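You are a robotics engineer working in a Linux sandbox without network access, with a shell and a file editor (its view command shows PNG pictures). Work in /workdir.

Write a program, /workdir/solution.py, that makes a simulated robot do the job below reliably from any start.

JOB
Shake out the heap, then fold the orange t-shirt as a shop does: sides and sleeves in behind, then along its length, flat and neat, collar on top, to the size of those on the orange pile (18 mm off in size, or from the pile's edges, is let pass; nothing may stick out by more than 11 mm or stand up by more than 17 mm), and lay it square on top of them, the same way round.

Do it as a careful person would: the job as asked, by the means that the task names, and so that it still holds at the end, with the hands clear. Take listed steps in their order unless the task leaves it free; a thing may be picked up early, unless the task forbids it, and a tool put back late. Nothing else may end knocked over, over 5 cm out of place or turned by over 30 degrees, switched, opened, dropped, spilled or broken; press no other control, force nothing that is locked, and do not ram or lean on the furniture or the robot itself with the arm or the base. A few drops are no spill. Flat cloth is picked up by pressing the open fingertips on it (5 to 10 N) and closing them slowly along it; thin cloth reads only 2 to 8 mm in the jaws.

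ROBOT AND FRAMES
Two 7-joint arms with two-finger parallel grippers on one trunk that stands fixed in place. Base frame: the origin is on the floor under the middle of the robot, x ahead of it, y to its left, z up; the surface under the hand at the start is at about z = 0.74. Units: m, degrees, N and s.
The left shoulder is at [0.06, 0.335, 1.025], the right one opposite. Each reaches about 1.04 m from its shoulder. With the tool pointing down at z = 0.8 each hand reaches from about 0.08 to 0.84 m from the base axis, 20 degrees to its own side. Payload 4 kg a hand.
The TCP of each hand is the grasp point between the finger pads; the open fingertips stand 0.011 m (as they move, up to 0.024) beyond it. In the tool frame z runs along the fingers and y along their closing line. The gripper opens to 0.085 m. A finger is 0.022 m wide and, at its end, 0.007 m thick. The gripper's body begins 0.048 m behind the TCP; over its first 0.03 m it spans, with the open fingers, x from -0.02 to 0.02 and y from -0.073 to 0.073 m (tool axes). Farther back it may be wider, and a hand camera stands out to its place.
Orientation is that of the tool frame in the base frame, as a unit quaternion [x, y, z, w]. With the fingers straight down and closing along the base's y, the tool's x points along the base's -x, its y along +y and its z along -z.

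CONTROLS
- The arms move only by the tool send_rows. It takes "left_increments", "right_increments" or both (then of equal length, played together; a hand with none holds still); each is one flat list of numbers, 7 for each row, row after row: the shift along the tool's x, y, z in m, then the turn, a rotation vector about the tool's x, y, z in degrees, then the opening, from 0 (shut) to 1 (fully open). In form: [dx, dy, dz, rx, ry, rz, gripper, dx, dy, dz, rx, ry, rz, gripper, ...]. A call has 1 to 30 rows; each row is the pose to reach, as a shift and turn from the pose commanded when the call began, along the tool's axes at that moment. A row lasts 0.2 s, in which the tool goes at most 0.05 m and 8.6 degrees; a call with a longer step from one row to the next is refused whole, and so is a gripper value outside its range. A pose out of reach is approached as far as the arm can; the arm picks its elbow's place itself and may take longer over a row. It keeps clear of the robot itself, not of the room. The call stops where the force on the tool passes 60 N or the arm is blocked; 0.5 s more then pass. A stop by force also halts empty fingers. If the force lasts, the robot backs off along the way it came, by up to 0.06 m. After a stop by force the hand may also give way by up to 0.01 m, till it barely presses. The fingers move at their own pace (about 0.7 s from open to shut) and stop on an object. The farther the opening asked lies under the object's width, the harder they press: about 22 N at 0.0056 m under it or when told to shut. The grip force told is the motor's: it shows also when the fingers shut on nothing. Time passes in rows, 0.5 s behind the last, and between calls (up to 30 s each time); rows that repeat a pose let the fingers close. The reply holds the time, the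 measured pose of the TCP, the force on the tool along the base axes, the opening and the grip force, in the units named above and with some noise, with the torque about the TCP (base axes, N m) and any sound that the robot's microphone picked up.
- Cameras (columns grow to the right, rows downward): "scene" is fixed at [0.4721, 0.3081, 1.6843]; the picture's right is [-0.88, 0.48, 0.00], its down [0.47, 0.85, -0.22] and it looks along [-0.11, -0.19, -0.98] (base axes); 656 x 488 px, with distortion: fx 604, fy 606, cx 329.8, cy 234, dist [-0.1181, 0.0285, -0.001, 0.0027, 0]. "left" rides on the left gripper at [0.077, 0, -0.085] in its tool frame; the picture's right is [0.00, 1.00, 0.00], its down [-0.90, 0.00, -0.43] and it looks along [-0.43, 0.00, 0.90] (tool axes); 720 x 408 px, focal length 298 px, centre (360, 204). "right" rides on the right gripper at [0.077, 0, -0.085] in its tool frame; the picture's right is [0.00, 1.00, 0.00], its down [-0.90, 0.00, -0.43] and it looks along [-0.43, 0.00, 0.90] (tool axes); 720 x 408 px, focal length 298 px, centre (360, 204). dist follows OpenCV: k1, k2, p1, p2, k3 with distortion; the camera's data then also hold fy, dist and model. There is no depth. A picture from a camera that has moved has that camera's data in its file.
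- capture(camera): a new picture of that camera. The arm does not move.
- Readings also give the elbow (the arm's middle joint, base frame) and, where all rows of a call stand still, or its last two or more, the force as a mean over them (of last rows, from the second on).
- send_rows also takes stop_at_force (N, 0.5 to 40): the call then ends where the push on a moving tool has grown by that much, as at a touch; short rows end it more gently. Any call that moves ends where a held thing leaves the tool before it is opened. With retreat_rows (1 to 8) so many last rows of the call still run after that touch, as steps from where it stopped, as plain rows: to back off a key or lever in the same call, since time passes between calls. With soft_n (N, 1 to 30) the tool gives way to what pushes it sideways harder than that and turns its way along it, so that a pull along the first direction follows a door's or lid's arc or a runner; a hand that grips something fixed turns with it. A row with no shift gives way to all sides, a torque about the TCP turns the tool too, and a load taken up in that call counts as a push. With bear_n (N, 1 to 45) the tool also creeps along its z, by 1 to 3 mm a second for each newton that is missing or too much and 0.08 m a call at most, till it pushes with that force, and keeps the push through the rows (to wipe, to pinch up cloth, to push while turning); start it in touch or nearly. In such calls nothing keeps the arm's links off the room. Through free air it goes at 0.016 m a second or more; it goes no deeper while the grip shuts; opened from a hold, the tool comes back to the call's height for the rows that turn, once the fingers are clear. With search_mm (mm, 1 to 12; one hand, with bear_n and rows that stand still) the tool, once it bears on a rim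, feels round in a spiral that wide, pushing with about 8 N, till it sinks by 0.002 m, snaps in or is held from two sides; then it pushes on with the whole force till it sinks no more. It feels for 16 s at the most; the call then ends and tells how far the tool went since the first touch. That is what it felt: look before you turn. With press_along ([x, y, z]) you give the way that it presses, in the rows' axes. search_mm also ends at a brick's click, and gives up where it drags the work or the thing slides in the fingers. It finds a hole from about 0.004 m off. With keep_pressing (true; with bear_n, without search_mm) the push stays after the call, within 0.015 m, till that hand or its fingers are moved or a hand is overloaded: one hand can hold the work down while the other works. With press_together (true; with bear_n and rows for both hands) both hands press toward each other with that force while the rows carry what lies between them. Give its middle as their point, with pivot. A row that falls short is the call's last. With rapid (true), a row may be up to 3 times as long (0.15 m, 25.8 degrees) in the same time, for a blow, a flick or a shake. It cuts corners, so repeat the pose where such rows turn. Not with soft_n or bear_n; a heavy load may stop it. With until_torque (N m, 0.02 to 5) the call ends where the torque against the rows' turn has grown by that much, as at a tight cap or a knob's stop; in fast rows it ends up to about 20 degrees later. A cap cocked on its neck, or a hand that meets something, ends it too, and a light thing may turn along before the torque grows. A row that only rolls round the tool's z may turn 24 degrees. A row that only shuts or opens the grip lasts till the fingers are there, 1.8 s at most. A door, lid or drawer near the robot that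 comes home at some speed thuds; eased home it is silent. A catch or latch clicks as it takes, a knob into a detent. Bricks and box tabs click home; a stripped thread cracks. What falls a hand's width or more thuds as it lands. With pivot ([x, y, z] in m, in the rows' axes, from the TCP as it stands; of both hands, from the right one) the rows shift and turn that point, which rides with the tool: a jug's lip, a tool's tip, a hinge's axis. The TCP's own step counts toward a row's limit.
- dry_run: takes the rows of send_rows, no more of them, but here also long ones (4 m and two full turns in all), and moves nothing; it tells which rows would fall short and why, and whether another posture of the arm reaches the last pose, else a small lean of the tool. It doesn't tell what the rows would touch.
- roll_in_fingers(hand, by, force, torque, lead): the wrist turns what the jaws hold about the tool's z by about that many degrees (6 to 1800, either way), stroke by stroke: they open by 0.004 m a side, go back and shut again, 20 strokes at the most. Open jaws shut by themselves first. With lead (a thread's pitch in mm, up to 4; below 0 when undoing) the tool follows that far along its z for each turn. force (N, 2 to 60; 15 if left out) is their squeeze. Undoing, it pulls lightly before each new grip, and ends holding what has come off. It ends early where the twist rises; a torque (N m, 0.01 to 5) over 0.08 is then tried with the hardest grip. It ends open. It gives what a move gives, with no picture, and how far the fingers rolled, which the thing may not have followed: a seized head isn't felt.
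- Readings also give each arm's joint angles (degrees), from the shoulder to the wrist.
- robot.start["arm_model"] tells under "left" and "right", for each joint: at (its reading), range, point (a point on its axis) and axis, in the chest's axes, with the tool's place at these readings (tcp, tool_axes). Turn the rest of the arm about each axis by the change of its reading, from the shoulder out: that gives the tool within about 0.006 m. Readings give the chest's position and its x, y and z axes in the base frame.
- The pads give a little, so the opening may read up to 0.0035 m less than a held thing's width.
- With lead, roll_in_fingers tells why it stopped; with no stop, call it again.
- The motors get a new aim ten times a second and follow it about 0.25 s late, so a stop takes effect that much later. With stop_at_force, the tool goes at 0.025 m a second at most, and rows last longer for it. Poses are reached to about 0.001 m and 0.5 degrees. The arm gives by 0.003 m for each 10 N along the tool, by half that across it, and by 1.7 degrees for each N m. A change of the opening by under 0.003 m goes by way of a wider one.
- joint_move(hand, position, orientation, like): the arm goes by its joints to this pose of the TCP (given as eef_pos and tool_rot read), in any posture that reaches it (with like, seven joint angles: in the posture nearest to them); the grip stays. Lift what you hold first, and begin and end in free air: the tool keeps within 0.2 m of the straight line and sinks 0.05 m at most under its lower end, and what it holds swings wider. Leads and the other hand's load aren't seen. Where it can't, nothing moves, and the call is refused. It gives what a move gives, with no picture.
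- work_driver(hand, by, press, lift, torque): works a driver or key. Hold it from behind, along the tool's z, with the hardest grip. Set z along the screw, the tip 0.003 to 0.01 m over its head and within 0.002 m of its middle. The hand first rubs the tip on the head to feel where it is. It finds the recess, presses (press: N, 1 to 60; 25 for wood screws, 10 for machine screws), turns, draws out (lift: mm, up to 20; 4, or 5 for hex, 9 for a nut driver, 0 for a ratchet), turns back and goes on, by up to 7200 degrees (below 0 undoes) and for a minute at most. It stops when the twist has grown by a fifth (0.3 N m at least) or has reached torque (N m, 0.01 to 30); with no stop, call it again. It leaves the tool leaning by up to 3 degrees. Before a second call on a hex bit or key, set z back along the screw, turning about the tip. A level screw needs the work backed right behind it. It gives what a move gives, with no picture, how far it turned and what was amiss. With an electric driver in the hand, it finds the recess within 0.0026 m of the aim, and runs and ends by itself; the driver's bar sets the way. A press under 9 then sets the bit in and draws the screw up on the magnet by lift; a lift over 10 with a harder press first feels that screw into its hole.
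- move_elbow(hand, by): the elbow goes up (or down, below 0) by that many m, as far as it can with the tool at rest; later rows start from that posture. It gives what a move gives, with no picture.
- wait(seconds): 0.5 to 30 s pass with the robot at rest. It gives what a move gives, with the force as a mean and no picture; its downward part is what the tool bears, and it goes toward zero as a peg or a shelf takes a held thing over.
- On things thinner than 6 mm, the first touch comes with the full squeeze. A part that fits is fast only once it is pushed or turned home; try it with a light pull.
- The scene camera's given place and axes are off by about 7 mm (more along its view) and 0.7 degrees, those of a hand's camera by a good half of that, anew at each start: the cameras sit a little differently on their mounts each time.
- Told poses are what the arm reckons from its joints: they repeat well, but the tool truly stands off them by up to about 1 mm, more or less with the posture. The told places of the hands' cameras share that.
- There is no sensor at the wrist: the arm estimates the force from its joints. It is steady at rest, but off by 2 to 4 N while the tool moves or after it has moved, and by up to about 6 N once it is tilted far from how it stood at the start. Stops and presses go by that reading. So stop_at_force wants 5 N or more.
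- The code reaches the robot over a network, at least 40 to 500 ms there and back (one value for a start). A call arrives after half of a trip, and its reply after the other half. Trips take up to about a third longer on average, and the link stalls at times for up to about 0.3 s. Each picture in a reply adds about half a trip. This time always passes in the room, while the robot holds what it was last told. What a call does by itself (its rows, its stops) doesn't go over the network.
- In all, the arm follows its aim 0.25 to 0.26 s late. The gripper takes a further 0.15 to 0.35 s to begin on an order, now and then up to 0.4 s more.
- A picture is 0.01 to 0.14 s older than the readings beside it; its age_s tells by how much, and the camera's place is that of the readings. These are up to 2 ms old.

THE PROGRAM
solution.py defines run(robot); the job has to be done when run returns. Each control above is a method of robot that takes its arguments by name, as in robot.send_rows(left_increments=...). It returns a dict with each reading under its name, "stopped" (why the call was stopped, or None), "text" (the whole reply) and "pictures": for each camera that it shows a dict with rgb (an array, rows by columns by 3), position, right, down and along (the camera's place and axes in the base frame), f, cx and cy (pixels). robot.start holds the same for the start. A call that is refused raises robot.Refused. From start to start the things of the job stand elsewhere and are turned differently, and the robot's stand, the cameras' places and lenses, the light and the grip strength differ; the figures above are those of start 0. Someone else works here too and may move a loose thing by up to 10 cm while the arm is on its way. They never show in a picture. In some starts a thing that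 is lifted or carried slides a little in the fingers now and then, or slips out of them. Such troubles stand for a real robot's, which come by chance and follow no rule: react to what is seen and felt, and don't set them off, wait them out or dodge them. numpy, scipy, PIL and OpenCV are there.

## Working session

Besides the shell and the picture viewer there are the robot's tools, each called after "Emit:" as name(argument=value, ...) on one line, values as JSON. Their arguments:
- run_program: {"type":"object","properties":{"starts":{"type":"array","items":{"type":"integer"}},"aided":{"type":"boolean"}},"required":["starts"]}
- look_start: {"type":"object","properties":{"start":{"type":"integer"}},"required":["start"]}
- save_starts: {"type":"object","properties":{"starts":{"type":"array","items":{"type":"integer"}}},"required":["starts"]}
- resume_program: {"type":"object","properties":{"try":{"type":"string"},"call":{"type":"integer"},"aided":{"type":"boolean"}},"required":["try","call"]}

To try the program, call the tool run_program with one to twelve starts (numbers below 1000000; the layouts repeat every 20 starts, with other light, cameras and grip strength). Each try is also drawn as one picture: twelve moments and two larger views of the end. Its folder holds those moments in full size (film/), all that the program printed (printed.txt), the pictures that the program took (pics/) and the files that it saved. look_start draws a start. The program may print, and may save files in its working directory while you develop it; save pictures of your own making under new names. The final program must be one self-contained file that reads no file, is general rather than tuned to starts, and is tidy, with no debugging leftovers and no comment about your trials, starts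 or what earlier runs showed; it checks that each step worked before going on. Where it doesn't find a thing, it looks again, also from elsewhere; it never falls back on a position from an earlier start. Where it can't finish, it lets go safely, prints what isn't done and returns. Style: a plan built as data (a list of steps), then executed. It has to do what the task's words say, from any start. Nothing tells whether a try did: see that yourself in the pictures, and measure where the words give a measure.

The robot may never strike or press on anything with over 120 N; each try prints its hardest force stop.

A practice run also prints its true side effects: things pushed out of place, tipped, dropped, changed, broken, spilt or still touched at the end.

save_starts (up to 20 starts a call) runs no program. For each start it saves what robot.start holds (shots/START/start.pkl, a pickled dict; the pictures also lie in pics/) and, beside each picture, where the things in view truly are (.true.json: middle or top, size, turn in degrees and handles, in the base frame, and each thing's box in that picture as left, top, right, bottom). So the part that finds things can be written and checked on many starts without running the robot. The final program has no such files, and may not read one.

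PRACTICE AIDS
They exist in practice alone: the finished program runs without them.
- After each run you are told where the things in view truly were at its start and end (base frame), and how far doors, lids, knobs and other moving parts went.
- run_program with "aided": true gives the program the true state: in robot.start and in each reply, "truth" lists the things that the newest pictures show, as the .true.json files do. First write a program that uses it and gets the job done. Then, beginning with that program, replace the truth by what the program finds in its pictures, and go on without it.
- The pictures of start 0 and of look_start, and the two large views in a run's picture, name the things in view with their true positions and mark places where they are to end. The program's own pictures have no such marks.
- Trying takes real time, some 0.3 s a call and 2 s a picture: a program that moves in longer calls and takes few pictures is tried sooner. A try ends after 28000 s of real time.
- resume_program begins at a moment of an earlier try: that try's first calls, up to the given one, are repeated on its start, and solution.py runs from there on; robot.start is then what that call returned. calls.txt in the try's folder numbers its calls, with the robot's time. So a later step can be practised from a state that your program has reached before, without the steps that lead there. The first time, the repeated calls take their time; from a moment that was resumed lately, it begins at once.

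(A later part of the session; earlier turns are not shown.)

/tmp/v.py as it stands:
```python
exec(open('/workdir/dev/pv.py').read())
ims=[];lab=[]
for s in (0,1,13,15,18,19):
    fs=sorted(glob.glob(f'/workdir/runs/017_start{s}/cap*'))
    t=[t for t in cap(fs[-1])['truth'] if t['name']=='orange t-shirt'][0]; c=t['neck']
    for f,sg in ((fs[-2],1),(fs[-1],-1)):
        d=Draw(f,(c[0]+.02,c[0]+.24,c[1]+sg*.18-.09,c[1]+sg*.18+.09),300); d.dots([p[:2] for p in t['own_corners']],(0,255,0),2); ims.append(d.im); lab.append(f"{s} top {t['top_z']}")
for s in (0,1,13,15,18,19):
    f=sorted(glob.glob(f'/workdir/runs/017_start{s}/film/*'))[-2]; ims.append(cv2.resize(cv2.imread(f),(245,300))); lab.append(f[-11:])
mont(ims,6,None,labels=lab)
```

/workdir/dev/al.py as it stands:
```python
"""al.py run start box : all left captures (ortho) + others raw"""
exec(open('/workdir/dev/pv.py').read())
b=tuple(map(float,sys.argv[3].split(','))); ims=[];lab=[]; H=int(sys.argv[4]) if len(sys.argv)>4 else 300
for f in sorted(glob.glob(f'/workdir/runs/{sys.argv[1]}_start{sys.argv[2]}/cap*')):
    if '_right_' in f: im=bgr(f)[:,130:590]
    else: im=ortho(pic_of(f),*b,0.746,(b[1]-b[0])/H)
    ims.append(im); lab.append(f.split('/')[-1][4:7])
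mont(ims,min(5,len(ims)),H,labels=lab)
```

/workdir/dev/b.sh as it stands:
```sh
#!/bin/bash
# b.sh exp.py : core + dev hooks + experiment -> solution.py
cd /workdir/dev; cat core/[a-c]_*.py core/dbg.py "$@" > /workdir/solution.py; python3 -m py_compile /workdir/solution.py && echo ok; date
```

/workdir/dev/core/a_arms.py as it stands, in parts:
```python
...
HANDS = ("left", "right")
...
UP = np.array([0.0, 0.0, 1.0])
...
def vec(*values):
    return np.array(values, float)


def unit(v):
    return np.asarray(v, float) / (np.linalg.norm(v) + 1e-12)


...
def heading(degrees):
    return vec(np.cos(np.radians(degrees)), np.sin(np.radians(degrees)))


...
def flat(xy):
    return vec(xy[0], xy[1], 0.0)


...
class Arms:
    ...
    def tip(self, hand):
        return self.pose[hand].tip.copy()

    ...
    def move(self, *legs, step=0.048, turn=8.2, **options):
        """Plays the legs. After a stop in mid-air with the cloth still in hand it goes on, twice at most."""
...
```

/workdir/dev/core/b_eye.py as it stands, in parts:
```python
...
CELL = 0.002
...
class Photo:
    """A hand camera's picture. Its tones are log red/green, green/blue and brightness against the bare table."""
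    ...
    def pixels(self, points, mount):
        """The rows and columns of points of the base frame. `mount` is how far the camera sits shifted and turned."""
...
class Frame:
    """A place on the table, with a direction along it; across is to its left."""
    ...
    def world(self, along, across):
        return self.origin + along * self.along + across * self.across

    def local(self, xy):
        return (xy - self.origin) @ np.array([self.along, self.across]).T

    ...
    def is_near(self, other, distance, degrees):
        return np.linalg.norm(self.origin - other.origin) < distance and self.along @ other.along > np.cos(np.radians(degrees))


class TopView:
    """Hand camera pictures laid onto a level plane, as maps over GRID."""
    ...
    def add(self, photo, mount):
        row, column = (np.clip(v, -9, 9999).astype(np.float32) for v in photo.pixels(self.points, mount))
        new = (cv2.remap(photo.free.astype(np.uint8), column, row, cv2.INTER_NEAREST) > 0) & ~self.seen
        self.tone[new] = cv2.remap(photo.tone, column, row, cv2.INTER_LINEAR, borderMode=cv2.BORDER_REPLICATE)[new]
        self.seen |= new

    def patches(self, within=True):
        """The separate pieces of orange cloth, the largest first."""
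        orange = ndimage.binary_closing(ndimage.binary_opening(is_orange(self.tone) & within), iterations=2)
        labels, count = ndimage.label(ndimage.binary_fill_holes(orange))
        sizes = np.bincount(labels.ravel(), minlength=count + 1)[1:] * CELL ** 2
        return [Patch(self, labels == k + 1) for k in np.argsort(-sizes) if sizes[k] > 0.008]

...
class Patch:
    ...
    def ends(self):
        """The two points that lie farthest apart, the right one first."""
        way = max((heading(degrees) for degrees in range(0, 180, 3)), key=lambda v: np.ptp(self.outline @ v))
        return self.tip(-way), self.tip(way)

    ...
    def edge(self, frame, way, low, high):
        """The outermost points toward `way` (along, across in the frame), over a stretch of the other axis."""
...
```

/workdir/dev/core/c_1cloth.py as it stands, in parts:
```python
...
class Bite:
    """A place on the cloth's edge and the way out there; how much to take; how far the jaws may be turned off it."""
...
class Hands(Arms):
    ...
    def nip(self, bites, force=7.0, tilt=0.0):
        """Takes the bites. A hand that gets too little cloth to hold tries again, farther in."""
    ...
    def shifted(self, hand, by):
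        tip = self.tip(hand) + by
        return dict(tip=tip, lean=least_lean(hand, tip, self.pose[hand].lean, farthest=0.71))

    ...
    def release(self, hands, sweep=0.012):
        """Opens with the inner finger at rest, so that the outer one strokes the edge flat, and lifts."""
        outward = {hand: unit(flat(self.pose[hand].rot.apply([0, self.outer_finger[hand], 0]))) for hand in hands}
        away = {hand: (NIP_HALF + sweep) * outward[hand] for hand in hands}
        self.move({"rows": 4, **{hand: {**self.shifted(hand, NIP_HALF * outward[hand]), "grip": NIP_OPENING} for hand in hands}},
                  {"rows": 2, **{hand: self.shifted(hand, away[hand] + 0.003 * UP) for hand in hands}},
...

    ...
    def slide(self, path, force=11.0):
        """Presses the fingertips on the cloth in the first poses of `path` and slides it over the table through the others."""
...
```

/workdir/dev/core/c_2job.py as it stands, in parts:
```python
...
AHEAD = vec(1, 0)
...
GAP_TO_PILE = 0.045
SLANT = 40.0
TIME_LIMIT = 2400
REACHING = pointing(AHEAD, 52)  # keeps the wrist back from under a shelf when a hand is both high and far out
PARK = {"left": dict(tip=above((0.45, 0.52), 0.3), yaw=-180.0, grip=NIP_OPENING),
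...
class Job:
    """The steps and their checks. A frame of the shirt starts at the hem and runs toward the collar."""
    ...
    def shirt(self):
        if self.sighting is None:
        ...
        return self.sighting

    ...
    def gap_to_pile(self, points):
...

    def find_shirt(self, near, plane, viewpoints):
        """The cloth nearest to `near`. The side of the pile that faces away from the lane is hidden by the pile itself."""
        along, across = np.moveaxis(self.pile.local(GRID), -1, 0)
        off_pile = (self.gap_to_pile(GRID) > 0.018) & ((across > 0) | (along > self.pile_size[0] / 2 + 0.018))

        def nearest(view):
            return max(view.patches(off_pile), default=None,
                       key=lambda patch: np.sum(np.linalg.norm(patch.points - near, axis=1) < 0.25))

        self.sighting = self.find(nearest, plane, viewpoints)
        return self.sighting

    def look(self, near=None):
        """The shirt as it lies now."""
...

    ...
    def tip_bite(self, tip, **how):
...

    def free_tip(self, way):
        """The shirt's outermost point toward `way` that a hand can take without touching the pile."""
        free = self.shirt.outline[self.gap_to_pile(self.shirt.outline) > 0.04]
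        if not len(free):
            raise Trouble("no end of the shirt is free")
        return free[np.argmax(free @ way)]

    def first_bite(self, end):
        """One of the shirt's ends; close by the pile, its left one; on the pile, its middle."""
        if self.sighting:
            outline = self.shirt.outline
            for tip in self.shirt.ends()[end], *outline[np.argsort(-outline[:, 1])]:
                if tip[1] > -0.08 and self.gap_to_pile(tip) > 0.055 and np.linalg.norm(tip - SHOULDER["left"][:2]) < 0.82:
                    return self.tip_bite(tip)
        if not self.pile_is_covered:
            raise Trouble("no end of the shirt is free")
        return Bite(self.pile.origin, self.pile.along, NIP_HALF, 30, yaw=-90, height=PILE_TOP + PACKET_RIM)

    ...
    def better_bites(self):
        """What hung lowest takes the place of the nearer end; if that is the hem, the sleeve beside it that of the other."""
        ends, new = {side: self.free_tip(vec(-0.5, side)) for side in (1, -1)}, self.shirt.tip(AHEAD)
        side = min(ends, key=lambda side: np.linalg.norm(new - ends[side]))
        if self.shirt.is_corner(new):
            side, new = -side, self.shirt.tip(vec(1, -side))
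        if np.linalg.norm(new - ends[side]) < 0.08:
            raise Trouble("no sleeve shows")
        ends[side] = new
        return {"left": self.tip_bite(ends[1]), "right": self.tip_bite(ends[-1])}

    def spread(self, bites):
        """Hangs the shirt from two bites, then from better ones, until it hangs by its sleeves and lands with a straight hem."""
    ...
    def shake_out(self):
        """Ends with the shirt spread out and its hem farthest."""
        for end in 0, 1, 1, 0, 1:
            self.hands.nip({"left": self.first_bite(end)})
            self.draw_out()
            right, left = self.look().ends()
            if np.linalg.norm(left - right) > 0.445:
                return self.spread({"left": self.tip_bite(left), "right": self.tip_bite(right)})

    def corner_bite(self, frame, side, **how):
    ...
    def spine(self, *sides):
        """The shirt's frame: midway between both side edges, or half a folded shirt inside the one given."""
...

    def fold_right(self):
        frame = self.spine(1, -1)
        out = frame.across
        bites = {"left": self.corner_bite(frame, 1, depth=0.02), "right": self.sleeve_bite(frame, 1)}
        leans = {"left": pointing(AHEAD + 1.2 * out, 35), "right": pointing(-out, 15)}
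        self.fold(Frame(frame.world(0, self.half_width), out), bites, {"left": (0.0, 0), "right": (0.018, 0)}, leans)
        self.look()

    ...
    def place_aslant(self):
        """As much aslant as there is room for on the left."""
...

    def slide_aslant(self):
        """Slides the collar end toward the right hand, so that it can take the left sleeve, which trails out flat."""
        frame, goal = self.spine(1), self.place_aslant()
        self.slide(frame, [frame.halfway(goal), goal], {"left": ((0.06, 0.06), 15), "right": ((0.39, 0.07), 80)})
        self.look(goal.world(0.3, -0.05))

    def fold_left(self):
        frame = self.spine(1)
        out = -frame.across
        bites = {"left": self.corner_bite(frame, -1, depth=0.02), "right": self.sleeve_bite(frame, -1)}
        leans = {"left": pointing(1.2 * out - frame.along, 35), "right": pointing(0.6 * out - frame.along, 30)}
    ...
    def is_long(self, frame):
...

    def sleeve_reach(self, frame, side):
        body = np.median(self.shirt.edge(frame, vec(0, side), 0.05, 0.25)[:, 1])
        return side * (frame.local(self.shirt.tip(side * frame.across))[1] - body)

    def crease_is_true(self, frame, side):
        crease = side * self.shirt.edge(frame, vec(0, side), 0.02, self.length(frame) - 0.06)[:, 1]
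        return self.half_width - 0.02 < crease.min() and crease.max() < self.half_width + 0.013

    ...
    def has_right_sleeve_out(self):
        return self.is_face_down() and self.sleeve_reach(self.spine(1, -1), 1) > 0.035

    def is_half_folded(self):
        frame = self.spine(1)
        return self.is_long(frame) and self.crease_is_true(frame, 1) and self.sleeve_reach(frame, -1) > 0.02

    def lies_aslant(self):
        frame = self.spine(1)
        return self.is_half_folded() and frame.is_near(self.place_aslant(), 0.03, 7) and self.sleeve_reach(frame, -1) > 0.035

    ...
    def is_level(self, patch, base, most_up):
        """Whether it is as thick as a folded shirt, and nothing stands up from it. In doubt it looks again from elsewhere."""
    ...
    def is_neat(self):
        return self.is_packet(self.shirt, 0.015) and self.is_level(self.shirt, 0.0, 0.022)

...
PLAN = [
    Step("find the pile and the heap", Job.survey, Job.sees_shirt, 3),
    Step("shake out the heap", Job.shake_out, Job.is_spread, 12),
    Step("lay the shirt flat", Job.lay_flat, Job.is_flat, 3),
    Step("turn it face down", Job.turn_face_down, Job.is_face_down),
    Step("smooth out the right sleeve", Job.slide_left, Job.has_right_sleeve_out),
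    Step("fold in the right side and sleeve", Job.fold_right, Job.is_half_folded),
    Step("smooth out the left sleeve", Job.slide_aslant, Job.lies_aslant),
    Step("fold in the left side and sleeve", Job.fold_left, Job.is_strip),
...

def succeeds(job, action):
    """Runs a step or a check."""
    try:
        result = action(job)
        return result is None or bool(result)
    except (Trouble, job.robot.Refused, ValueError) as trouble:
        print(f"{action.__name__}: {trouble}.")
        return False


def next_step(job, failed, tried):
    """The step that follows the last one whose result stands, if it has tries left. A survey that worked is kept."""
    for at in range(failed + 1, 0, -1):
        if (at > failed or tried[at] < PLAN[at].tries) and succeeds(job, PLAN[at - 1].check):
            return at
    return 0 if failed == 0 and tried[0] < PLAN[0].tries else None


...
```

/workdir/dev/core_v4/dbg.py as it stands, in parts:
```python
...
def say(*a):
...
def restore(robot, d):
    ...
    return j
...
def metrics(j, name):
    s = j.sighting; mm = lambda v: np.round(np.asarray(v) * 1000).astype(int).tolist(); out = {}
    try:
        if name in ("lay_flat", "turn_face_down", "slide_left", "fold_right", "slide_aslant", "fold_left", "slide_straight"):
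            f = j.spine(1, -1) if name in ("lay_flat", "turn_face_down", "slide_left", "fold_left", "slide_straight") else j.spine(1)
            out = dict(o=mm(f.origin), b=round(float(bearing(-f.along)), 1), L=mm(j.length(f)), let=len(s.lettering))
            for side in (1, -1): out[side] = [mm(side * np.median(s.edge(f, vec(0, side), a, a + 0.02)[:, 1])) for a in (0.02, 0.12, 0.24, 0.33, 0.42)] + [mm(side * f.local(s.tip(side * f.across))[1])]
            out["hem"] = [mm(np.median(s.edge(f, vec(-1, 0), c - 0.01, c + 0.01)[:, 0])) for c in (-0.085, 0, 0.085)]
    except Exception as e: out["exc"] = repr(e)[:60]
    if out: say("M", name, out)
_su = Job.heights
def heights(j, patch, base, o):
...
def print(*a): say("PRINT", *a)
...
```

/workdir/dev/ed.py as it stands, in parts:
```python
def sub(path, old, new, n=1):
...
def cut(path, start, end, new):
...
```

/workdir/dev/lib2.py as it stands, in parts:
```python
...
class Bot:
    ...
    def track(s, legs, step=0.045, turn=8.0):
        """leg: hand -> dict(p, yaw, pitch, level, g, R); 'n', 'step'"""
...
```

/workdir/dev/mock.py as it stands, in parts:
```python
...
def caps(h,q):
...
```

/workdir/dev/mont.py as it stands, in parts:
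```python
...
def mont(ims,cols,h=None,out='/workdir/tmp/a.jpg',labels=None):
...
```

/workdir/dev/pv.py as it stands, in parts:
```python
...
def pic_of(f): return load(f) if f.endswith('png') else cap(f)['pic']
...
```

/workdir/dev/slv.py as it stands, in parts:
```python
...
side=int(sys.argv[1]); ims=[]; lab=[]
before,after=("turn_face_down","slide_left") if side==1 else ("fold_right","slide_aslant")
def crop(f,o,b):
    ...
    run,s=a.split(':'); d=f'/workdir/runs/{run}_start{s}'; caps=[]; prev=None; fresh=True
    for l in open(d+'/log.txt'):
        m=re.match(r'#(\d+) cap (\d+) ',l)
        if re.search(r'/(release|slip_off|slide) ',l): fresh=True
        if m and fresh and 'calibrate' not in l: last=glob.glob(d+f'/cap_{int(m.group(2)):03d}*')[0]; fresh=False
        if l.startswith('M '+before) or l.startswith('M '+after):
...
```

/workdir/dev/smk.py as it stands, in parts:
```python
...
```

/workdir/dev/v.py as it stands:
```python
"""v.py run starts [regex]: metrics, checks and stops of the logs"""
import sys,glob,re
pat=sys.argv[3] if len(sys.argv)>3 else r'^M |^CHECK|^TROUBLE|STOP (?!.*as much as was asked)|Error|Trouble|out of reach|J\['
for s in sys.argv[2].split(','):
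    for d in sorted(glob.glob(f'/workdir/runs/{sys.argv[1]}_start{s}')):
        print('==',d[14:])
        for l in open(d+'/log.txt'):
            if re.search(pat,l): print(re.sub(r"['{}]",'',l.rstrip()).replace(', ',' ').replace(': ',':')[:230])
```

View /workdir/tmp/a.jpg

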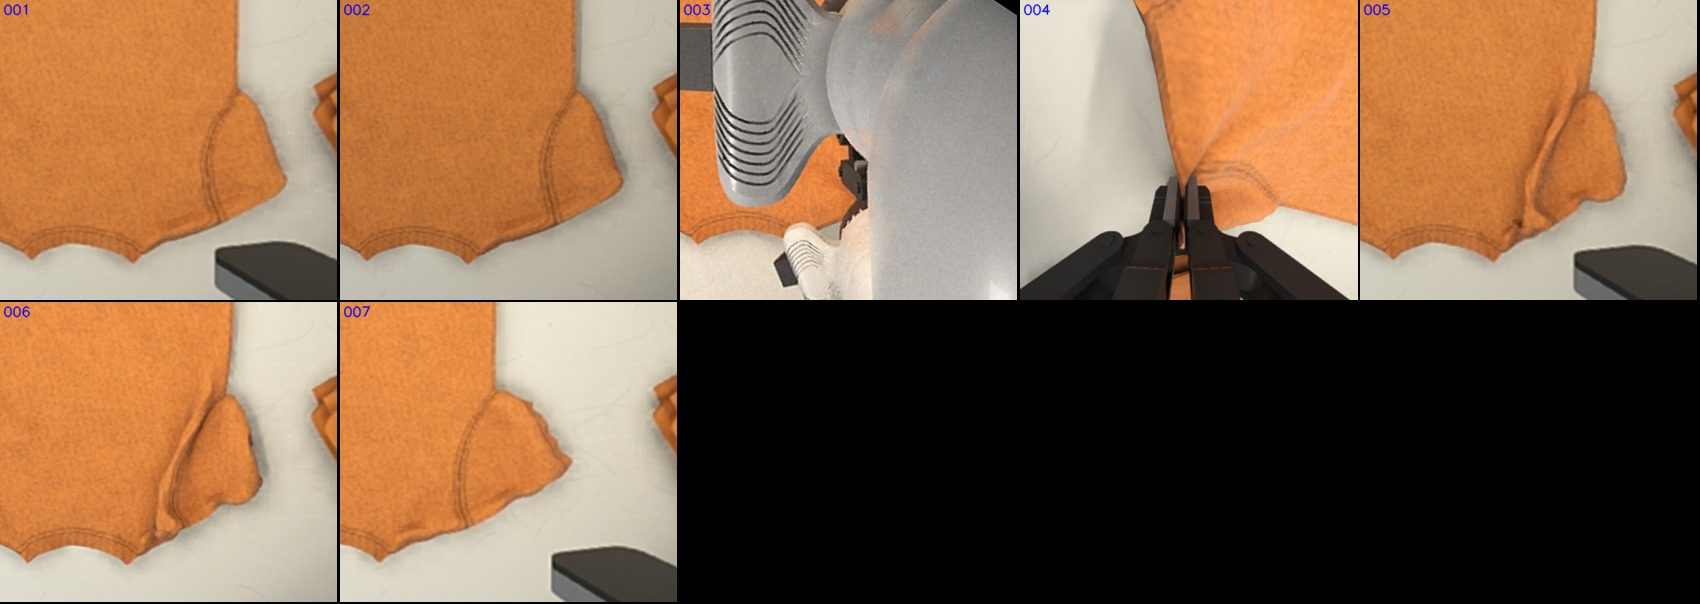

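```bash
cd /workdir/dev
cat > x19.py <<'EOF'
S112 = {'tr': 0.337, 'lane': [0.21, 0.365], 'lw': 0.526, 'pile': [0.4108, -0.0546], 'pa': [0.8944, 0.4472], 'ps': [0.2372, 0.2113], 'mount': [-0.00251, -0.00218, 0.00547, 0.00881, 0.00064, -0.00055]}
def free_sleeve(j, frame, side, at=0.17, up=0.11, out=0.12, inward=0.08):
    hands, hand = j.hands, "right"
    along = np.median(j.shirt.edge(frame, vec(1, 0), side * at - 0.01, side * at + 0.01)[:, 0])
    hands.nip({hand: Bite(frame.world(along, side * at), unit(frame.along + 0.4 * side * frame.across), 0.024, 25)}, force=9, tilt=5)
    o = side * flat(frame.across)
    hands.move({hand: hands.shifted(hand, up * UP)}, {hand: hands.shifted(hand, up * UP + out * o)}, {"rows": 2},
               {hand: hands.shifted(hand, 0.008 * UP + (out - inward) * o)}, step=0.03)
    hands.release([hand])
def slide_left(self):
    frame = self.spine(1, -1)
    goal = Frame(vec(frame.origin[0], min(self.track.origin[1] + 0.12, self.left_border - 0.2)), AHEAD * -1)
    self.slide(frame, [goal], {"left": ((0.06, -0.12), 0), "right": ((0.37, -0.11), 70)})
    self.look()
def main(robot):
    j = restore(robot, S112); j.look(); metrics(j, "turn_face_down")
    slide_left(j); metrics(j, "slide_left")
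    free_sleeve(j, j.spine(1, -1), 1)
    j.look(); metrics(j, "turn_face_down")
    slide_left(j); metrics(j, "slide_left")
EOF
sh b.sh x19.py; python3 smk.py '056_start112/cap_001*' '056_start112/cap_002*' | grep -v "^#" | tail -3
```

```text
ok
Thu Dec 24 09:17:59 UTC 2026
M turn_face_down {'o': [772, 339], 'b': -0.0, 'L': 478, 'let': 0, 1: [165, 169, 169, 204, 169, 221], -1: [171, 169, 171, 222, 152, 239], 'hem': [-8, 0, 2]}
M slide_left {'o': [772, 339], 'b': -0.0, 'L': 478, 'let': 0, 1: [165, 169, 169, 204, 169, 221], -1: [171, 169, 171, 222, 152, 239], 'hem': [-8, 0, 2]}
```

Emit:
resume_program(try="055_start112", call=97, aided=true)

```text
start 112: the program ran to its end; ended at 284 s after 30 calls; force stops 0; side effects: none; picture: runs/058_start112/film.png
truly, at the start (base frame, m): orange t-shirt middle [0.444, 0.322, 0.776], its own corners (two of the hem, then the upper outer ends) [[0.371, 0.326, 0.743], [0.456, 0.344, 0.76], [0.459, 0.221, 0.741], [0.39, 0.399, 0.741]], the middle of its top edge [0.537, 0.274, 0.742], 17% lying open; folded orange t-shirt middle [0.414, -0.053, 0.771], turned -63.0 degrees; folded orange t-shirt middle [0.42, -0.045, 0.75], turned -65.0 degrees
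truly, at the end (base frame, m): orange t-shirt middle [0.473, 0.417, 0.744], its own corners (two of the hem, then the upper outer ends) [[0.719, 0.593, 0.742], [0.723, 0.261, 0.751], [0.349, 0.159, 0.748], [0.337, 0.634, 0.747]], the middle of its top edge [0.265, 0.416, 0.742], 93% lying open; shirt tub middle [0.64, -0.355, 0.775], turned 0.0 degrees; folded orange t-shirt middle [0.414, -0.053, 0.771], turned -63.0 degrees; folded orange t-shirt middle [0.42, -0.045, 0.75], turned -65.0 degrees
```

```bash
cd /workdir/dev; python3 v.py 058 112 '^M |Err|Trouble|free_sleeve'; python3 al.py 058 112 0.22,0.82,0.05,0.68 330
```

```text
== 058_start112
M turn_face_down o:[772 339] b:-0.0 L:478 let:0 1:[165 169 169 203 169 221] -1:[171 169 171 222 152 239] hem:[-8 0 2]
M slide_left o:[772 428] b:-0.0 L:474 let:0 1:[172 172 170 205 164 222] -1:[170 170 174 212 151 224] hem:[-12 0 4]
#16 r51 t251 free_sleeve/nip/pinch R[0.366 0.267 0.766] w2.4 F11
#17 r65 t255 free_sleeve R[0.368 0.226 0.771] w2.4 F5
#18 r74 t257 free_sleeve/release R[0.338 0.212 0.858] w38.4 F3
M turn_face_down o:[713 382] b:13.4 L:475 let:0 1:[168 167 160 169 92 174] -1:[170 168 163 251 123 254] hem:[-10 0 7]
M slide_left o:[722 426] b:1.8 L:476 let:0 1:[170 172 172 249 164 261] -1:[173 172 174 216 152 226] hem:[-7 0 3]
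```

View /workdir/tmp/a.jpg

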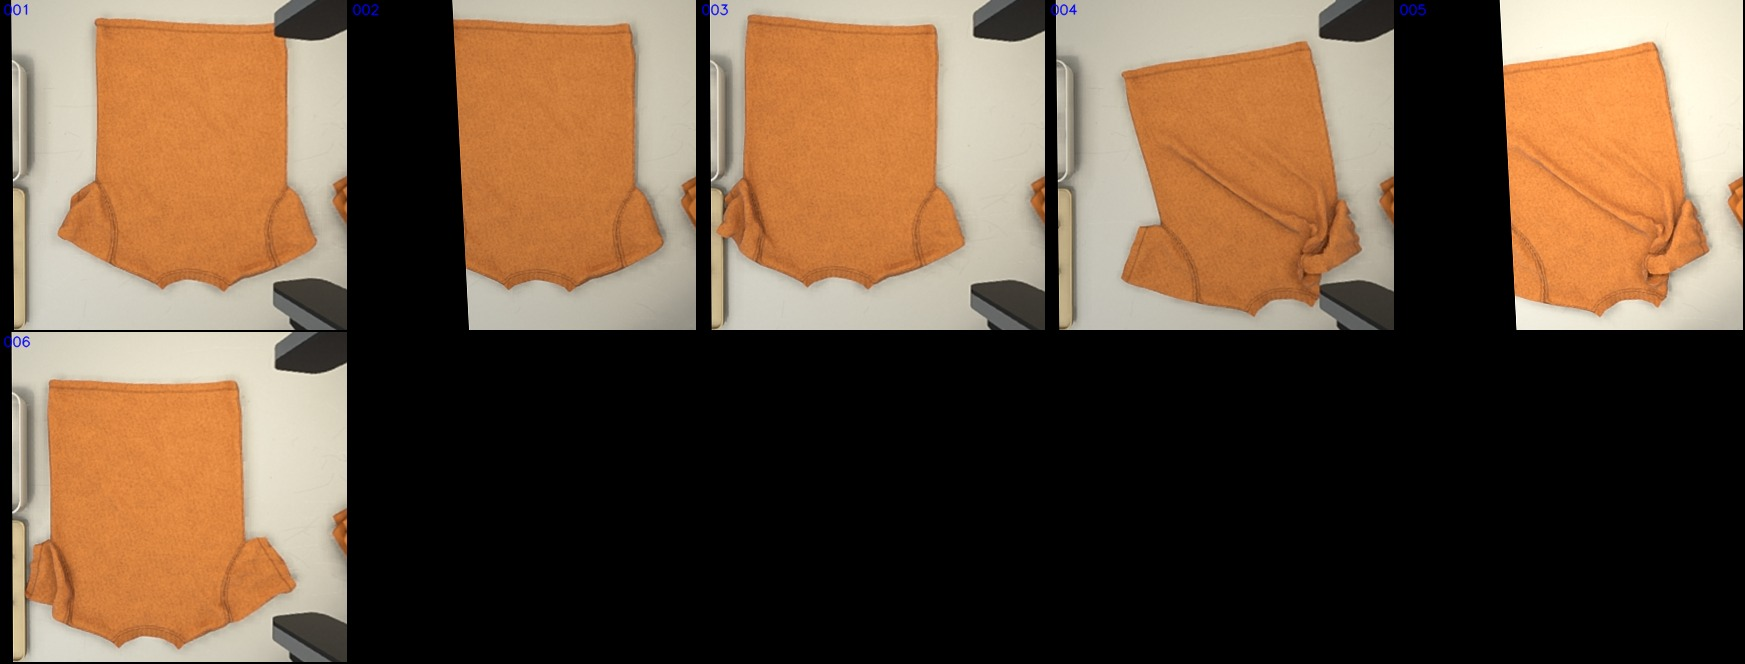

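```bash
cd /workdir/dev; cat > sla.py <<'EOF'
exec(open('/workdir/dev/pv.py').read())
import re,ast
rows=[]
for d in sorted(glob.glob('/workdir/runs/05[245678]_start*')):
    fresh=True; caps=[]; mount=np.zeros(6); pend={}
    for l in open(d+'/log.txt'):
        m=re.match(r'#(\d+) cap (\d+) ',l)
        if l.startswith('STATE'): S=ast.literal_eval(l[6:]); mount=np.array(S['mount'])
        if re.search(r'/(release|slip_off|slide) ',l): caps=[]
        if m and 'find_shirt' in l: caps.append(glob.glob(d+f'/cap_{int(m.group(2)):03d}*')[0])
        for nm,side in (('slide_left',1),('slide_aslant',-1)):
            if l.startswith('M '+nm):
                D=ast.literal_eval(l.split(' ',2)[2])
                if side not in D: continue
                v=TopView(0.004)
                for f in caps: v.add(Photo(pic_of(f)),mount)
                fr=Frame(np.array(D['o'])/1000,-heading(D['b'])); p=max(v.patches(),key=lambda p:np.sum(np.linalg.norm(p.points-fr.world(.2,0),axis=1)<.2))
                body=side*np.median(p.edge(fr,vec(0,side),0.05,0.25)[:,1]); c=side*fr.local(p.points)[:,1]
                area=np.sum(c>body+0.01)*CELL**2*1e4; area2=np.sum(c>0.185)*CELL**2*1e4
                A,C=np.meshgrid(np.arange(0.26,0.48,0.002),side*np.arange(0.14,0.30,0.002),indexing='ij'); P=fr.origin+A[...,None]*fr.along+C[...,None]*fr.across; P=np.dstack([P,np.full(A.shape,0.746)]); ph=Photo(pic_of(caps[0])); r,cc=(x.astype(np.float32) for x in ph.pixels(P,mount))
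                im=cv2.remap(ph.camera['rgb'],cc,r,cv2.INTER_CUBIC)[...,::-1].astype(np.float32); im=np.clip(im*(190/np.median(im[:,:12,2])),0,255).astype(np.uint8)
                rows.append((area,area2,side,d.split('start')[-1],im))
rows.sort(key=lambda r:r[0])
mont([r[4] for r in rows],18,None,labels=[f"{r[0]:.0f} {'RL'[r[2]<0]}{r[3]}" for r in rows])
EOF
python3 sla.py
```

```text
(no output)
```

View /workdir/tmp/a.jpg

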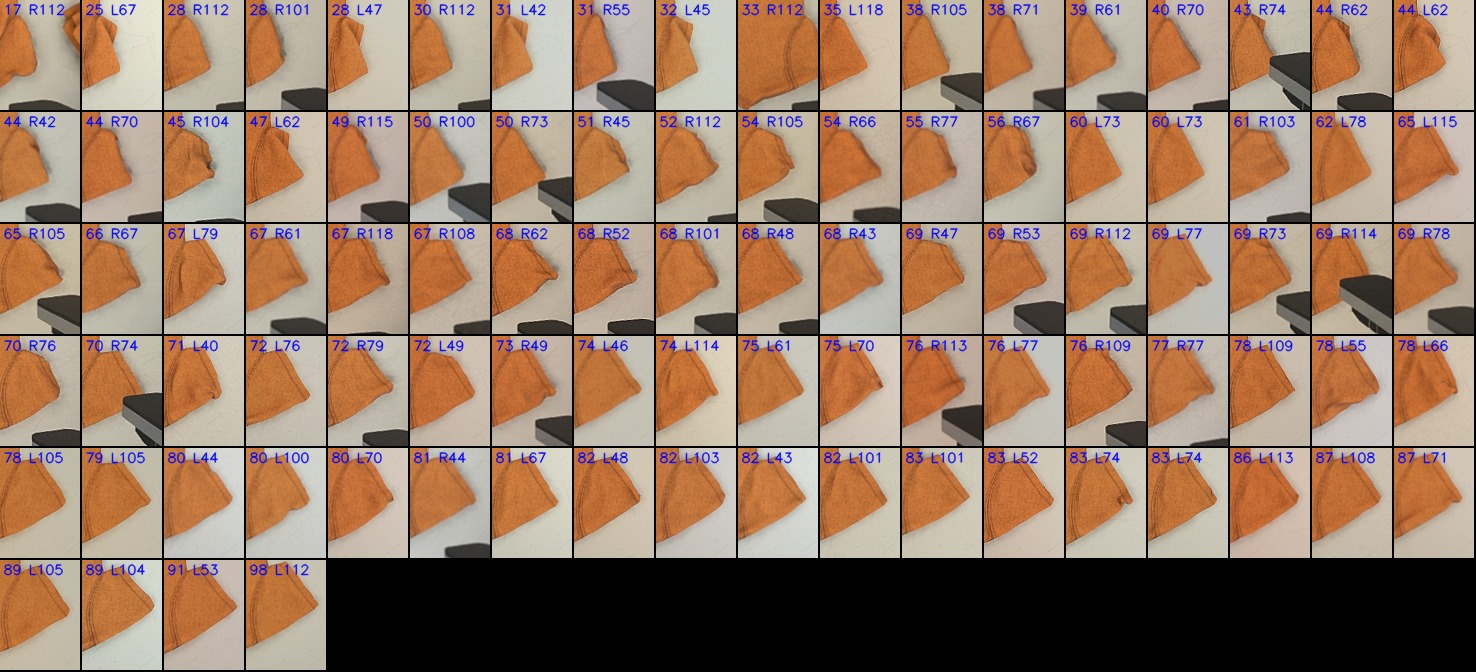

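```bash
cd /workdir/dev; cp -r core core_v5; python3 - <<'EOF'
from ed import *
sub(J,"SLANT = 40.0\n","SLANT = 40.0\nOPEN_SLEEVE = 0.0064  # the least area of a sleeve of which nothing is tucked under\n")
sub(J,'''    def free_tip(self, way):
        """The shirt's outermost point toward `way` that a hand can take without touching the pile."""
        free = self.shirt.outline[self.gap_to_pile(self.shirt.outline) > 0.04]
''','''    def is_free(self, points, room=0.04):
        """Whether a hand can bite there: on the table, clear of the pile and of whatever stands on the left."""
        x, y = np.transpose(points)
        return (self.gap_to_pile(points) > room) & (y < self.left_border - 0.04) & (x > self.near_edge + 0.012)

    def free_tip(self, way):
        """The shirt's outermost point toward `way` that a hand can take."""
        free = self.shirt.outline[self.is_free(self.shirt.outline)]
''')
sub(J,"if tip[1] > -0.08 and self.gap_to_pile(tip) > 0.055 and","if tip[1] > -0.08 and self.is_free(tip, 0.055) and")
sub(J,"for side in (1, -1)}, self.shirt.tip(AHEAD)","for side in (1, -1)}, self.free_tip(AHEAD)")
sub(J,"side, new = -side, self.shirt.tip(vec(1, -side))","side, new = -side, self.free_tip(vec(1, -side))")
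sub(J,'''            right, left = self.look().ends()
            if np.linalg.norm(left - right) > 0.445:
                return self.spread({"left": self.tip_bite(left), "right": self.tip_bite(right)})
''','''            line = np.diff(self.look().ends(), axis=0)[0]
            if np.linalg.norm(line) > 0.445:
                return self.spread({hand: self.tip_bite(self.free_tip(side * line)) for hand, side in zip(HANDS, (1, -1))})
''')
cut(J,"    def slide_left(self):","    def fold_right(self):",'''    def sleeve_area(self, frame, side):
        body = np.median(side * self.shirt.edge(frame, vec(0, side), 0.05, 0.25)[:, 1])
        return np.sum(side * frame.local(self.shirt.points)[:, 1] > body + 0.01) * CELL ** 2

    def lift_sleeve(self, frame, side):
        """Draws a sleeve up and out by the shoulder, so that its cuff hangs free, and sets it down trailing."""
        hands, out, shoulder = self.hands, side * frame.across, side * 0.17
        along = np.median(self.shirt.edge(frame, vec(1, 0), shoulder - 0.01, shoulder + 0.01)[:, 0])
        hands.nip({"right": Bite(frame.world(along, shoulder), unit(frame.along + 0.4 * out), 0.024, 25)}, force=9, tilt=5)
        path = (0.0, 0.11), (0.12, 0.11), (0.12, 0.105), (0.04, 0.008)
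        hands.move(*({"right": hands.shifted("right", far * flat(out) + up * UP)} for far, up in path), step=0.03)
        hands.release(["right"])
        self.look(frame.world(0.3, 0))

    def smooth_sleeve(self, side, slide):
        """Lets a sleeve trail out flat behind the sliding shirt. While it stays tucked under, it is lifted free first."""
        frame = slide()
        for _ in range(2):
            if self.is_long(frame) and self.sleeve_area(frame, side) < OPEN_SLEEVE:
                self.lift_sleeve(frame, side)
                frame = slide()

    def slide_left(self):
        """Slides the shirt to the left, away from the pile."""
        goal = Frame(vec(max(0.775, self.near_edge + 0.545), min(self.track.origin[1] + 0.11, self.left_border - 0.2)), -AHEAD)
        self.slide(self.spine(1, -1), [goal], {"left": ((0.06, -0.12), 0), "right": ((0.37, -0.11), 70)})
        self.look()
        return self.spine(1, -1)

    def smooth_right(self):
        self.smooth_sleeve(1, self.slide_left)

''')
sub(J,'''        """Slides the collar end toward the right hand, so that it can take the left sleeve, which trails out flat."""''','''        """Slides the collar end toward the right hand, so that it can take the left sleeve."""''')
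sub(J,'''        self.look(goal.world(0.3, -0.05))
''','''        self.look(goal.world(0.3, -0.05))
        return self.spine(1)

    def smooth_left(self):
        self.smooth_sleeve(-1, self.slide_aslant)
''')
cut(J,"    def sleeve_reach(self","    def crease_is_true","")
sub(J,"self.sleeve_reach(self.spine(1, -1), 1) > 0.035","self.sleeve_area(self.spine(1, -1), 1) > OPEN_SLEEVE / 2")
sub(J,"self.crease_is_true(frame, 1) and self.sleeve_reach(frame, -1) > 0.02","self.crease_is_true(frame, 1) and self.sleeve_area(frame, -1) > OPEN_SLEEVE / 20")
sub(J,'''        return self.is_half_folded() and frame.is_near(self.place_aslant(), 0.03, 7) and self.sleeve_reach(frame, -1) > 0.035''','''        in_place = frame.is_near(self.place_aslant(), 0.03, 7)
        return in_place and self.is_half_folded() and self.sleeve_area(frame, -1) > OPEN_SLEEVE / 2''')
sub(J,"Job.slide_left, Job","Job.smooth_right, Job"); sub(J,"Job.slide_aslant, Job","Job.smooth_left, Job")
sub(J,"self.is_level(self.shirt, 0.0, 0.022)","self.is_level(self.shirt, 0.0, 0.025)")
sub(J,'''def succeeds(job, action):''','''def succeeds(job, action, quietly=False):''')
sub(J,'''        print(f"{action.__name__}: {trouble}.")
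''','''        if not quietly:
            print(f"{action.__name__}: {trouble}.")
''')
sub(J,"succeeds(job, PLAN[at - 1].check)","succeeds(job, PLAN[at - 1].check, quietly=True)")
sub(D,'''            out["hem"] =''','''            out["area"] = [int(j.sleeve_area(f, side) * 1e4) for side in (1, -1)]
            out["hem"] =''')
sub(D,'''_su = Job.heights''','''def _wrap(nm):
    f = getattr(Job, nm)
    def g(j): r = f(j); metrics(j, nm); return r
    setattr(Job, nm, g)
_wrap("slide_left"); _wrap("slide_aslant")
_su = Job.heights''')
EOF
cat ed.py; cat > x20.py <<'EOF'
S47 = {'tr': 0.301, 'lane': [0.206, 0.346], 'lw': 0.584, 'pile': [0.4358, -0.0553], 'pa': [0.9975, 0.0712], 'ps': [0.2331, 0.2112], 'mount': [0.00185, 0.00231, 0.00216, -0.00137, 0.00378, -0.00389]}
def main(robot):
    j = restore(robot, S47); j.look(j.place_aslant().world(0.3, -0.05)); metrics(j, "fold_right")
    j.lift_sleeve(j.spine(1), -1); metrics(j, "fold_right")
    j.slide_aslant(); say("CHECK", j.lies_aslant())
EOF
sh b.sh x20.py; grep -B8 "M slide_aslant" ../runs/052_start47/log.txt | grep cap; python3 smk.py '052_start47/cap_01[89]*' | tail -22
```

```text
def sub(path, old, new, n=1):
    t=open(path).read(); assert t.count(old)>=1, (path, old[:60]); open(path,'w').write(t.replace(old,new) if n==0 else t.replace(old,new,n))
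def cut(path, start, end, new):
    t=open(path).read(); i=t.index(start); k=t.index(end,i); open(path,'w').write(t[:i]+new+t[k:])
A='/workdir/dev/core/a_arms.py'; B='/workdir/dev/core/b_eye.py'; C='/workdir/dev/core/c_1cloth.py'; J='/workdir/dev/core/c_2job.py'; D='/workdir/dev/core/dbg.py'
ok
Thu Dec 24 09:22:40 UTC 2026
#89 cap 16 left slide_aslant/look/find_shirt open 0.74 top 0.776
#92 cap 17 left slide_aslant/look/find_shirt open 0.74 top 0.776
#95 cap 18 left slide_aslant/look/find_shirt open 0.74 top 0.776
EXC Trouble('an edge of the shirt is not where it should be')
#1 r0 t4 look/find_shirt L[0.622, 0.25, 1.203] w85.0 F0 R[0.47, -0.26, 1.012] w38.2 F0 
#2 cap 1 left look/find_shirt 
#3 r0 t5 look/find_shirt/ease R[0.47, -0.26, 1.012] w38.2 F0 E[0.18, -0.29, 1.43] 
#4 r0 t7 look/find_shirt L[0.639, 0.076, 1.219] w85.0 F0 R[0.47, -0.26, 1.012] w38.3 F0 
#5 cap 2 left look/find_shirt 
#6 r0 t9 look/find_shirt L[0.614, 0.354, 1.2] w85.0 F0 R[0.47, -0.26, 1.012] w38.3 F0 
#7 cap 3 left look/find_shirt 
#8 r0 t12 look/find_shirt L[0.648, -0.058, 1.242] w85.0 F0 R[0.47, -0.26, 1.012] w38.3 F0 
#9 cap 4 left look/find_shirt 
#10 r0 t13 look/find_shirt L[0.65, -0.123, 1.257] w85.0 F0 R[0.47, -0.26, 1.012] w38.3 F0 
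#11 cap 5 left look/find_shirt 
M fold_right {'o': [875, 403], 'b': 39.1, 'L': 487, 'let': 0, 1: [105, 107, 104, 100, 100, 108], -1: [95, 112, 110, 107, 106, 113], 'area': [0, 0], 'hem': [11, 0, -2]}
Traceback (most recent call last):
  File "sol", line 1270, in run
  File "sol", line 1335, in main
  File "sol", line 978, in lift_sleeve
  File "sol", line 394, in edge
Trouble: an edge of the shirt is not where it should be
```

```bash
cd /workdir/dev; python3 smk.py '052_start47/cap_016*' '052_start47/cap_017*' '052_start47/cap_018*' | grep -v find_shirt | tail -22
```

```text
M fold_right {'o': [877, 401], 'b': 38.3, 'L': 483, 'let': 0, 1: [105, 106, 105, 102, 103, 108], -1: [174, 176, 174, 205, 178, 218], 'area': [0, 28], 'hem': [3, 0, -3]}
#8 r1 t12 nip/pinch/come_down R[0.433, 0.267, 0.774] w38.3 F0 
#9 r1 t15 lift_sleeve/nip/pinch R[0.451, 0.272, 0.774] w4.0 F0 
#10 r1 t19 lift_sleeve R[0.426, 0.303, 0.785] w4.0 F0 
#11 r1 t21 lift_sleeve/release R[0.396, 0.294, 0.875] w38.3 F0 
M fold_right {'o': [877, 401], 'b': 38.3, 'L': 483, 'let': 0, 1: [105, 106, 105, 102, 103, 108], -1: [174, 176, 174, 205, 178, 218], 'area': [0, 28], 'hem': [3, 0, -3]}
#18 r1 t32 slide/slide/come_down L[0.865, 0.316, 0.776] w25.5 F0 R[0.614, 0.104, 0.776] w25.5 F0 
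#19 r1 t34 slide_aslant/slide/slide L[0.865, 0.316, 0.776] w25.5 F0 R[0.614, 0.104, 0.776] w25.5 F0 
#20 r1 t35 slide_aslant/slide/slide L[0.86, 0.317, 0.776] w25.5 F0 R[0.616, 0.097, 0.776] w25.5 F0 
#21 r1 t37 slide_aslant/slide/slide L[0.817, 0.305, 0.861] w25.5 F0 R[0.609, 0.056, 0.861] w25.5 F0 
M slide_aslant {'o': [877, 401], 'b': 38.3, 'L': 483, 'let': 0, 1: [105, 106, 105, 102, 103, 108], -1: [174, 176, 174, 205, 178, 218], 'area': [0, 28], 'hem': [3, 0, -3]}
CHECK False
```

Emit:
resume_program(try="052_start47", call=95, aided=true)

```text
start 47: the program ran to its end; ended at 257 s after 31 calls; force stops 0; side effects: none; picture: runs/059_start47/film.png
truly, at the start (base frame, m): orange t-shirt middle [0.444, 0.322, 0.776], its own corners (two of the hem, then the upper outer ends) [[0.371, 0.326, 0.743], [0.456, 0.344, 0.76], [0.459, 0.221, 0.741], [0.39, 0.399, 0.741]], the middle of its top edge [0.537, 0.274, 0.742], 17% lying open; folded orange t-shirt middle [0.433, -0.058, 0.771], turned -85.0 degrees; folded orange t-shirt middle [0.445, -0.05, 0.75], turned -88.0 degrees
truly, at the end (base frame, m): orange t-shirt middle [0.661, 0.258, 0.746], its own corners (two of the hem, then the upper outer ends) [[0.764, 0.533, 0.742], [0.901, 0.354, 0.754], [0.562, 0.203, 0.76], [0.457, 0.285, 0.745]], the middle of its top edge [0.504, 0.111, 0.742], 69% lying open; folded orange t-shirt middle [0.433, -0.058, 0.771], turned -85.0 degrees; shirt tub middle [0.64, -0.355, 0.775], turned 0.0 degrees; folded orange t-shirt middle [0.445, -0.05, 0.75], turned -88.0 degrees
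```

```bash
cd /workdir/dev; python3 v.py 059 47 '^M |Err|Trouble|lift_sleeve/[nr]|CHECK|STOP'; python3 al.py 059 47 0.25,0.98,0.0,0.62 330
```

```text
== 059_start47
M fold_right o:[877 400] b:38.3 L:483 let:0 1:[106 106 105 102 103 108] -1:[174 176 175 205 178 218] area:[0 28] hem:[2 0 -3]
#11 r429 t220 lift_sleeve/nip/pinch R[0.456 0.275 0.766] w2.7 F8
#13 r452 t226 lift_sleeve/release R[0.4 0.297 0.862] w38.9 F1
M fold_right o:[773 386] b:22.4 L:490 let:0 1:[105 107 104 102 103 108] -1:[172 172 167 161 80 172] area:[0 0] hem:[2 0 -2]
M slide_aslant o:[875 402] b:39.3 L:477 let:0 1:[106 107 104 101 100 108] -1:[175 175 171 181 83 184] area:[0 0] hem:[3 0 -3]
CHECK False
```

View /workdir/tmp/a.jpg

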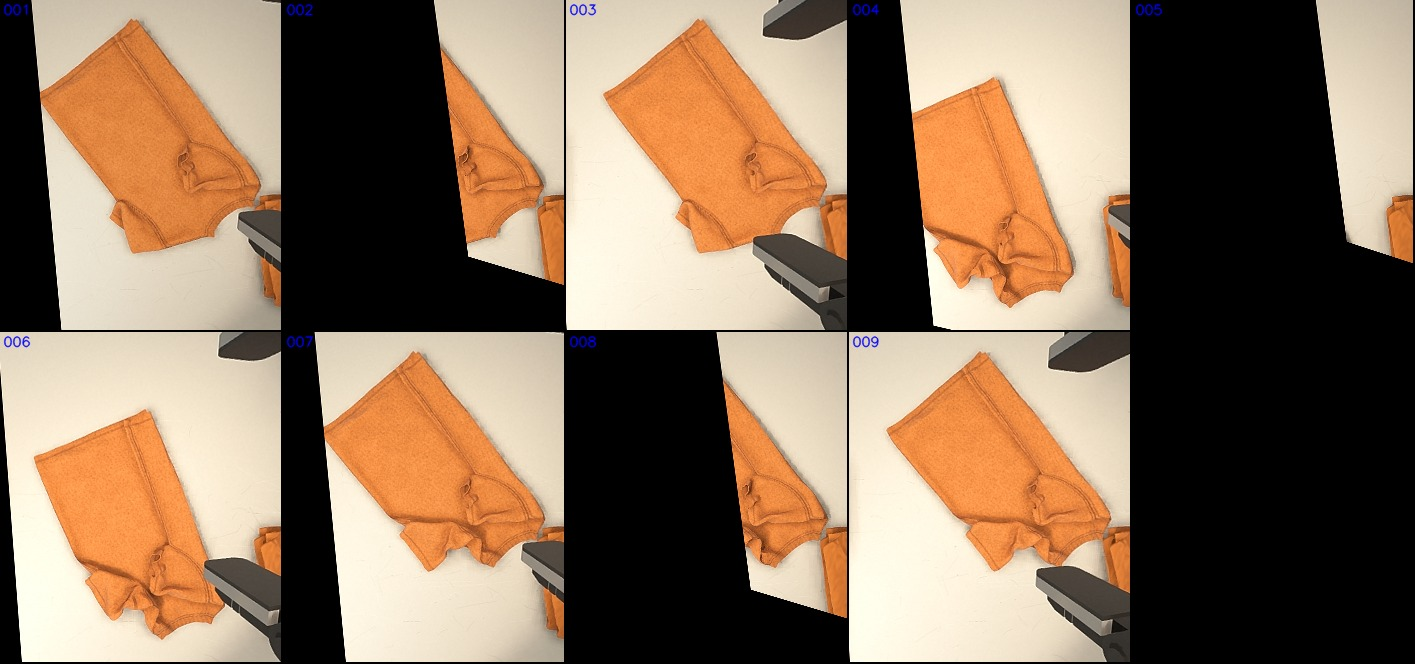

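```bash
cd /workdir/dev; python3 - <<'EOF'
from ed import *
sub(J,"path = (0.0, 0.11), (0.12, 0.11), (0.12, 0.105), (0.04, 0.008)","path = (0.0, 0.11), (0.1, 0.11), (0.1, 0.105), (0.02, 0.012), (0.1, 0.008)")
EOF
sh b.sh x20.py
```

```text
ok
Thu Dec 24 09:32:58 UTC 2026
```

Emit:
resume_program(try="052_start47", call=95, aided=true)

```text
start 47: the program ran to its end; ended at 259 s after 31 calls; force stops 0; side effects: none; picture: runs/060_start47/film.png
truly, at the start (base frame, m): orange t-shirt middle [0.444, 0.322, 0.776], its own corners (two of the hem, then the upper outer ends) [[0.371, 0.326, 0.743], [0.456, 0.344, 0.76], [0.459, 0.221, 0.741], [0.39, 0.399, 0.741]], the middle of its top edge [0.537, 0.274, 0.742], 17% lying open; folded orange t-shirt middle [0.433, -0.058, 0.771], turned -85.0 degrees; folded orange t-shirt middle [0.445, -0.05, 0.75], turned -88.0 degrees
truly, at the end (base frame, m): orange t-shirt middle [0.655, 0.263, 0.745], its own corners (two of the hem, then the upper outer ends) [[0.766, 0.531, 0.742], [0.899, 0.352, 0.754], [0.563, 0.202, 0.76], [0.414, 0.372, 0.748]], the middle of its top edge [0.507, 0.107, 0.742], 77% lying open; folded orange t-shirt middle [0.433, -0.058, 0.771], turned -85.0 degrees; shirt tub middle [0.64, -0.355, 0.775], turned 0.0 degrees; folded orange t-shirt middle [0.445, -0.05, 0.75], turned -88.0 degrees
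```

```bash
cd /workdir/dev; python3 v.py 060 47 '^M |Err|Trouble|lift_sleeve/[nr]|CHECK|STOP'; python3 al.py 060 47 0.25,0.98,0.0,0.62 330
```

```text
== 060_start47
M fold_right o:[877 401] b:38.3 L:483 let:0 1:[106 106 105 102 103 108] -1:[174 176 174 205 178 218] area:[0 28] hem:[2 0 -3]
#11 r21 t220 lift_sleeve/nip/pinch R[0.449 0.275 0.766] w2.7 F8
#13 r42 t226 lift_sleeve/release R[0.357 0.342 0.862] w38.4 F2
M fold_right o:[798 377] b:17.6 L:493 let:0 1:[105 107 105 102 104 108] -1:[173 172 167 177 105 186] area:[0 0] hem:[3 0 -3]
M slide_aslant o:[875 401] b:39.2 L:486 let:0 1:[106 106 105 101 102 108] -1:[174 176 175 256 176 272] area:[0 79] hem:[3 0 -2]
CHECK True
```

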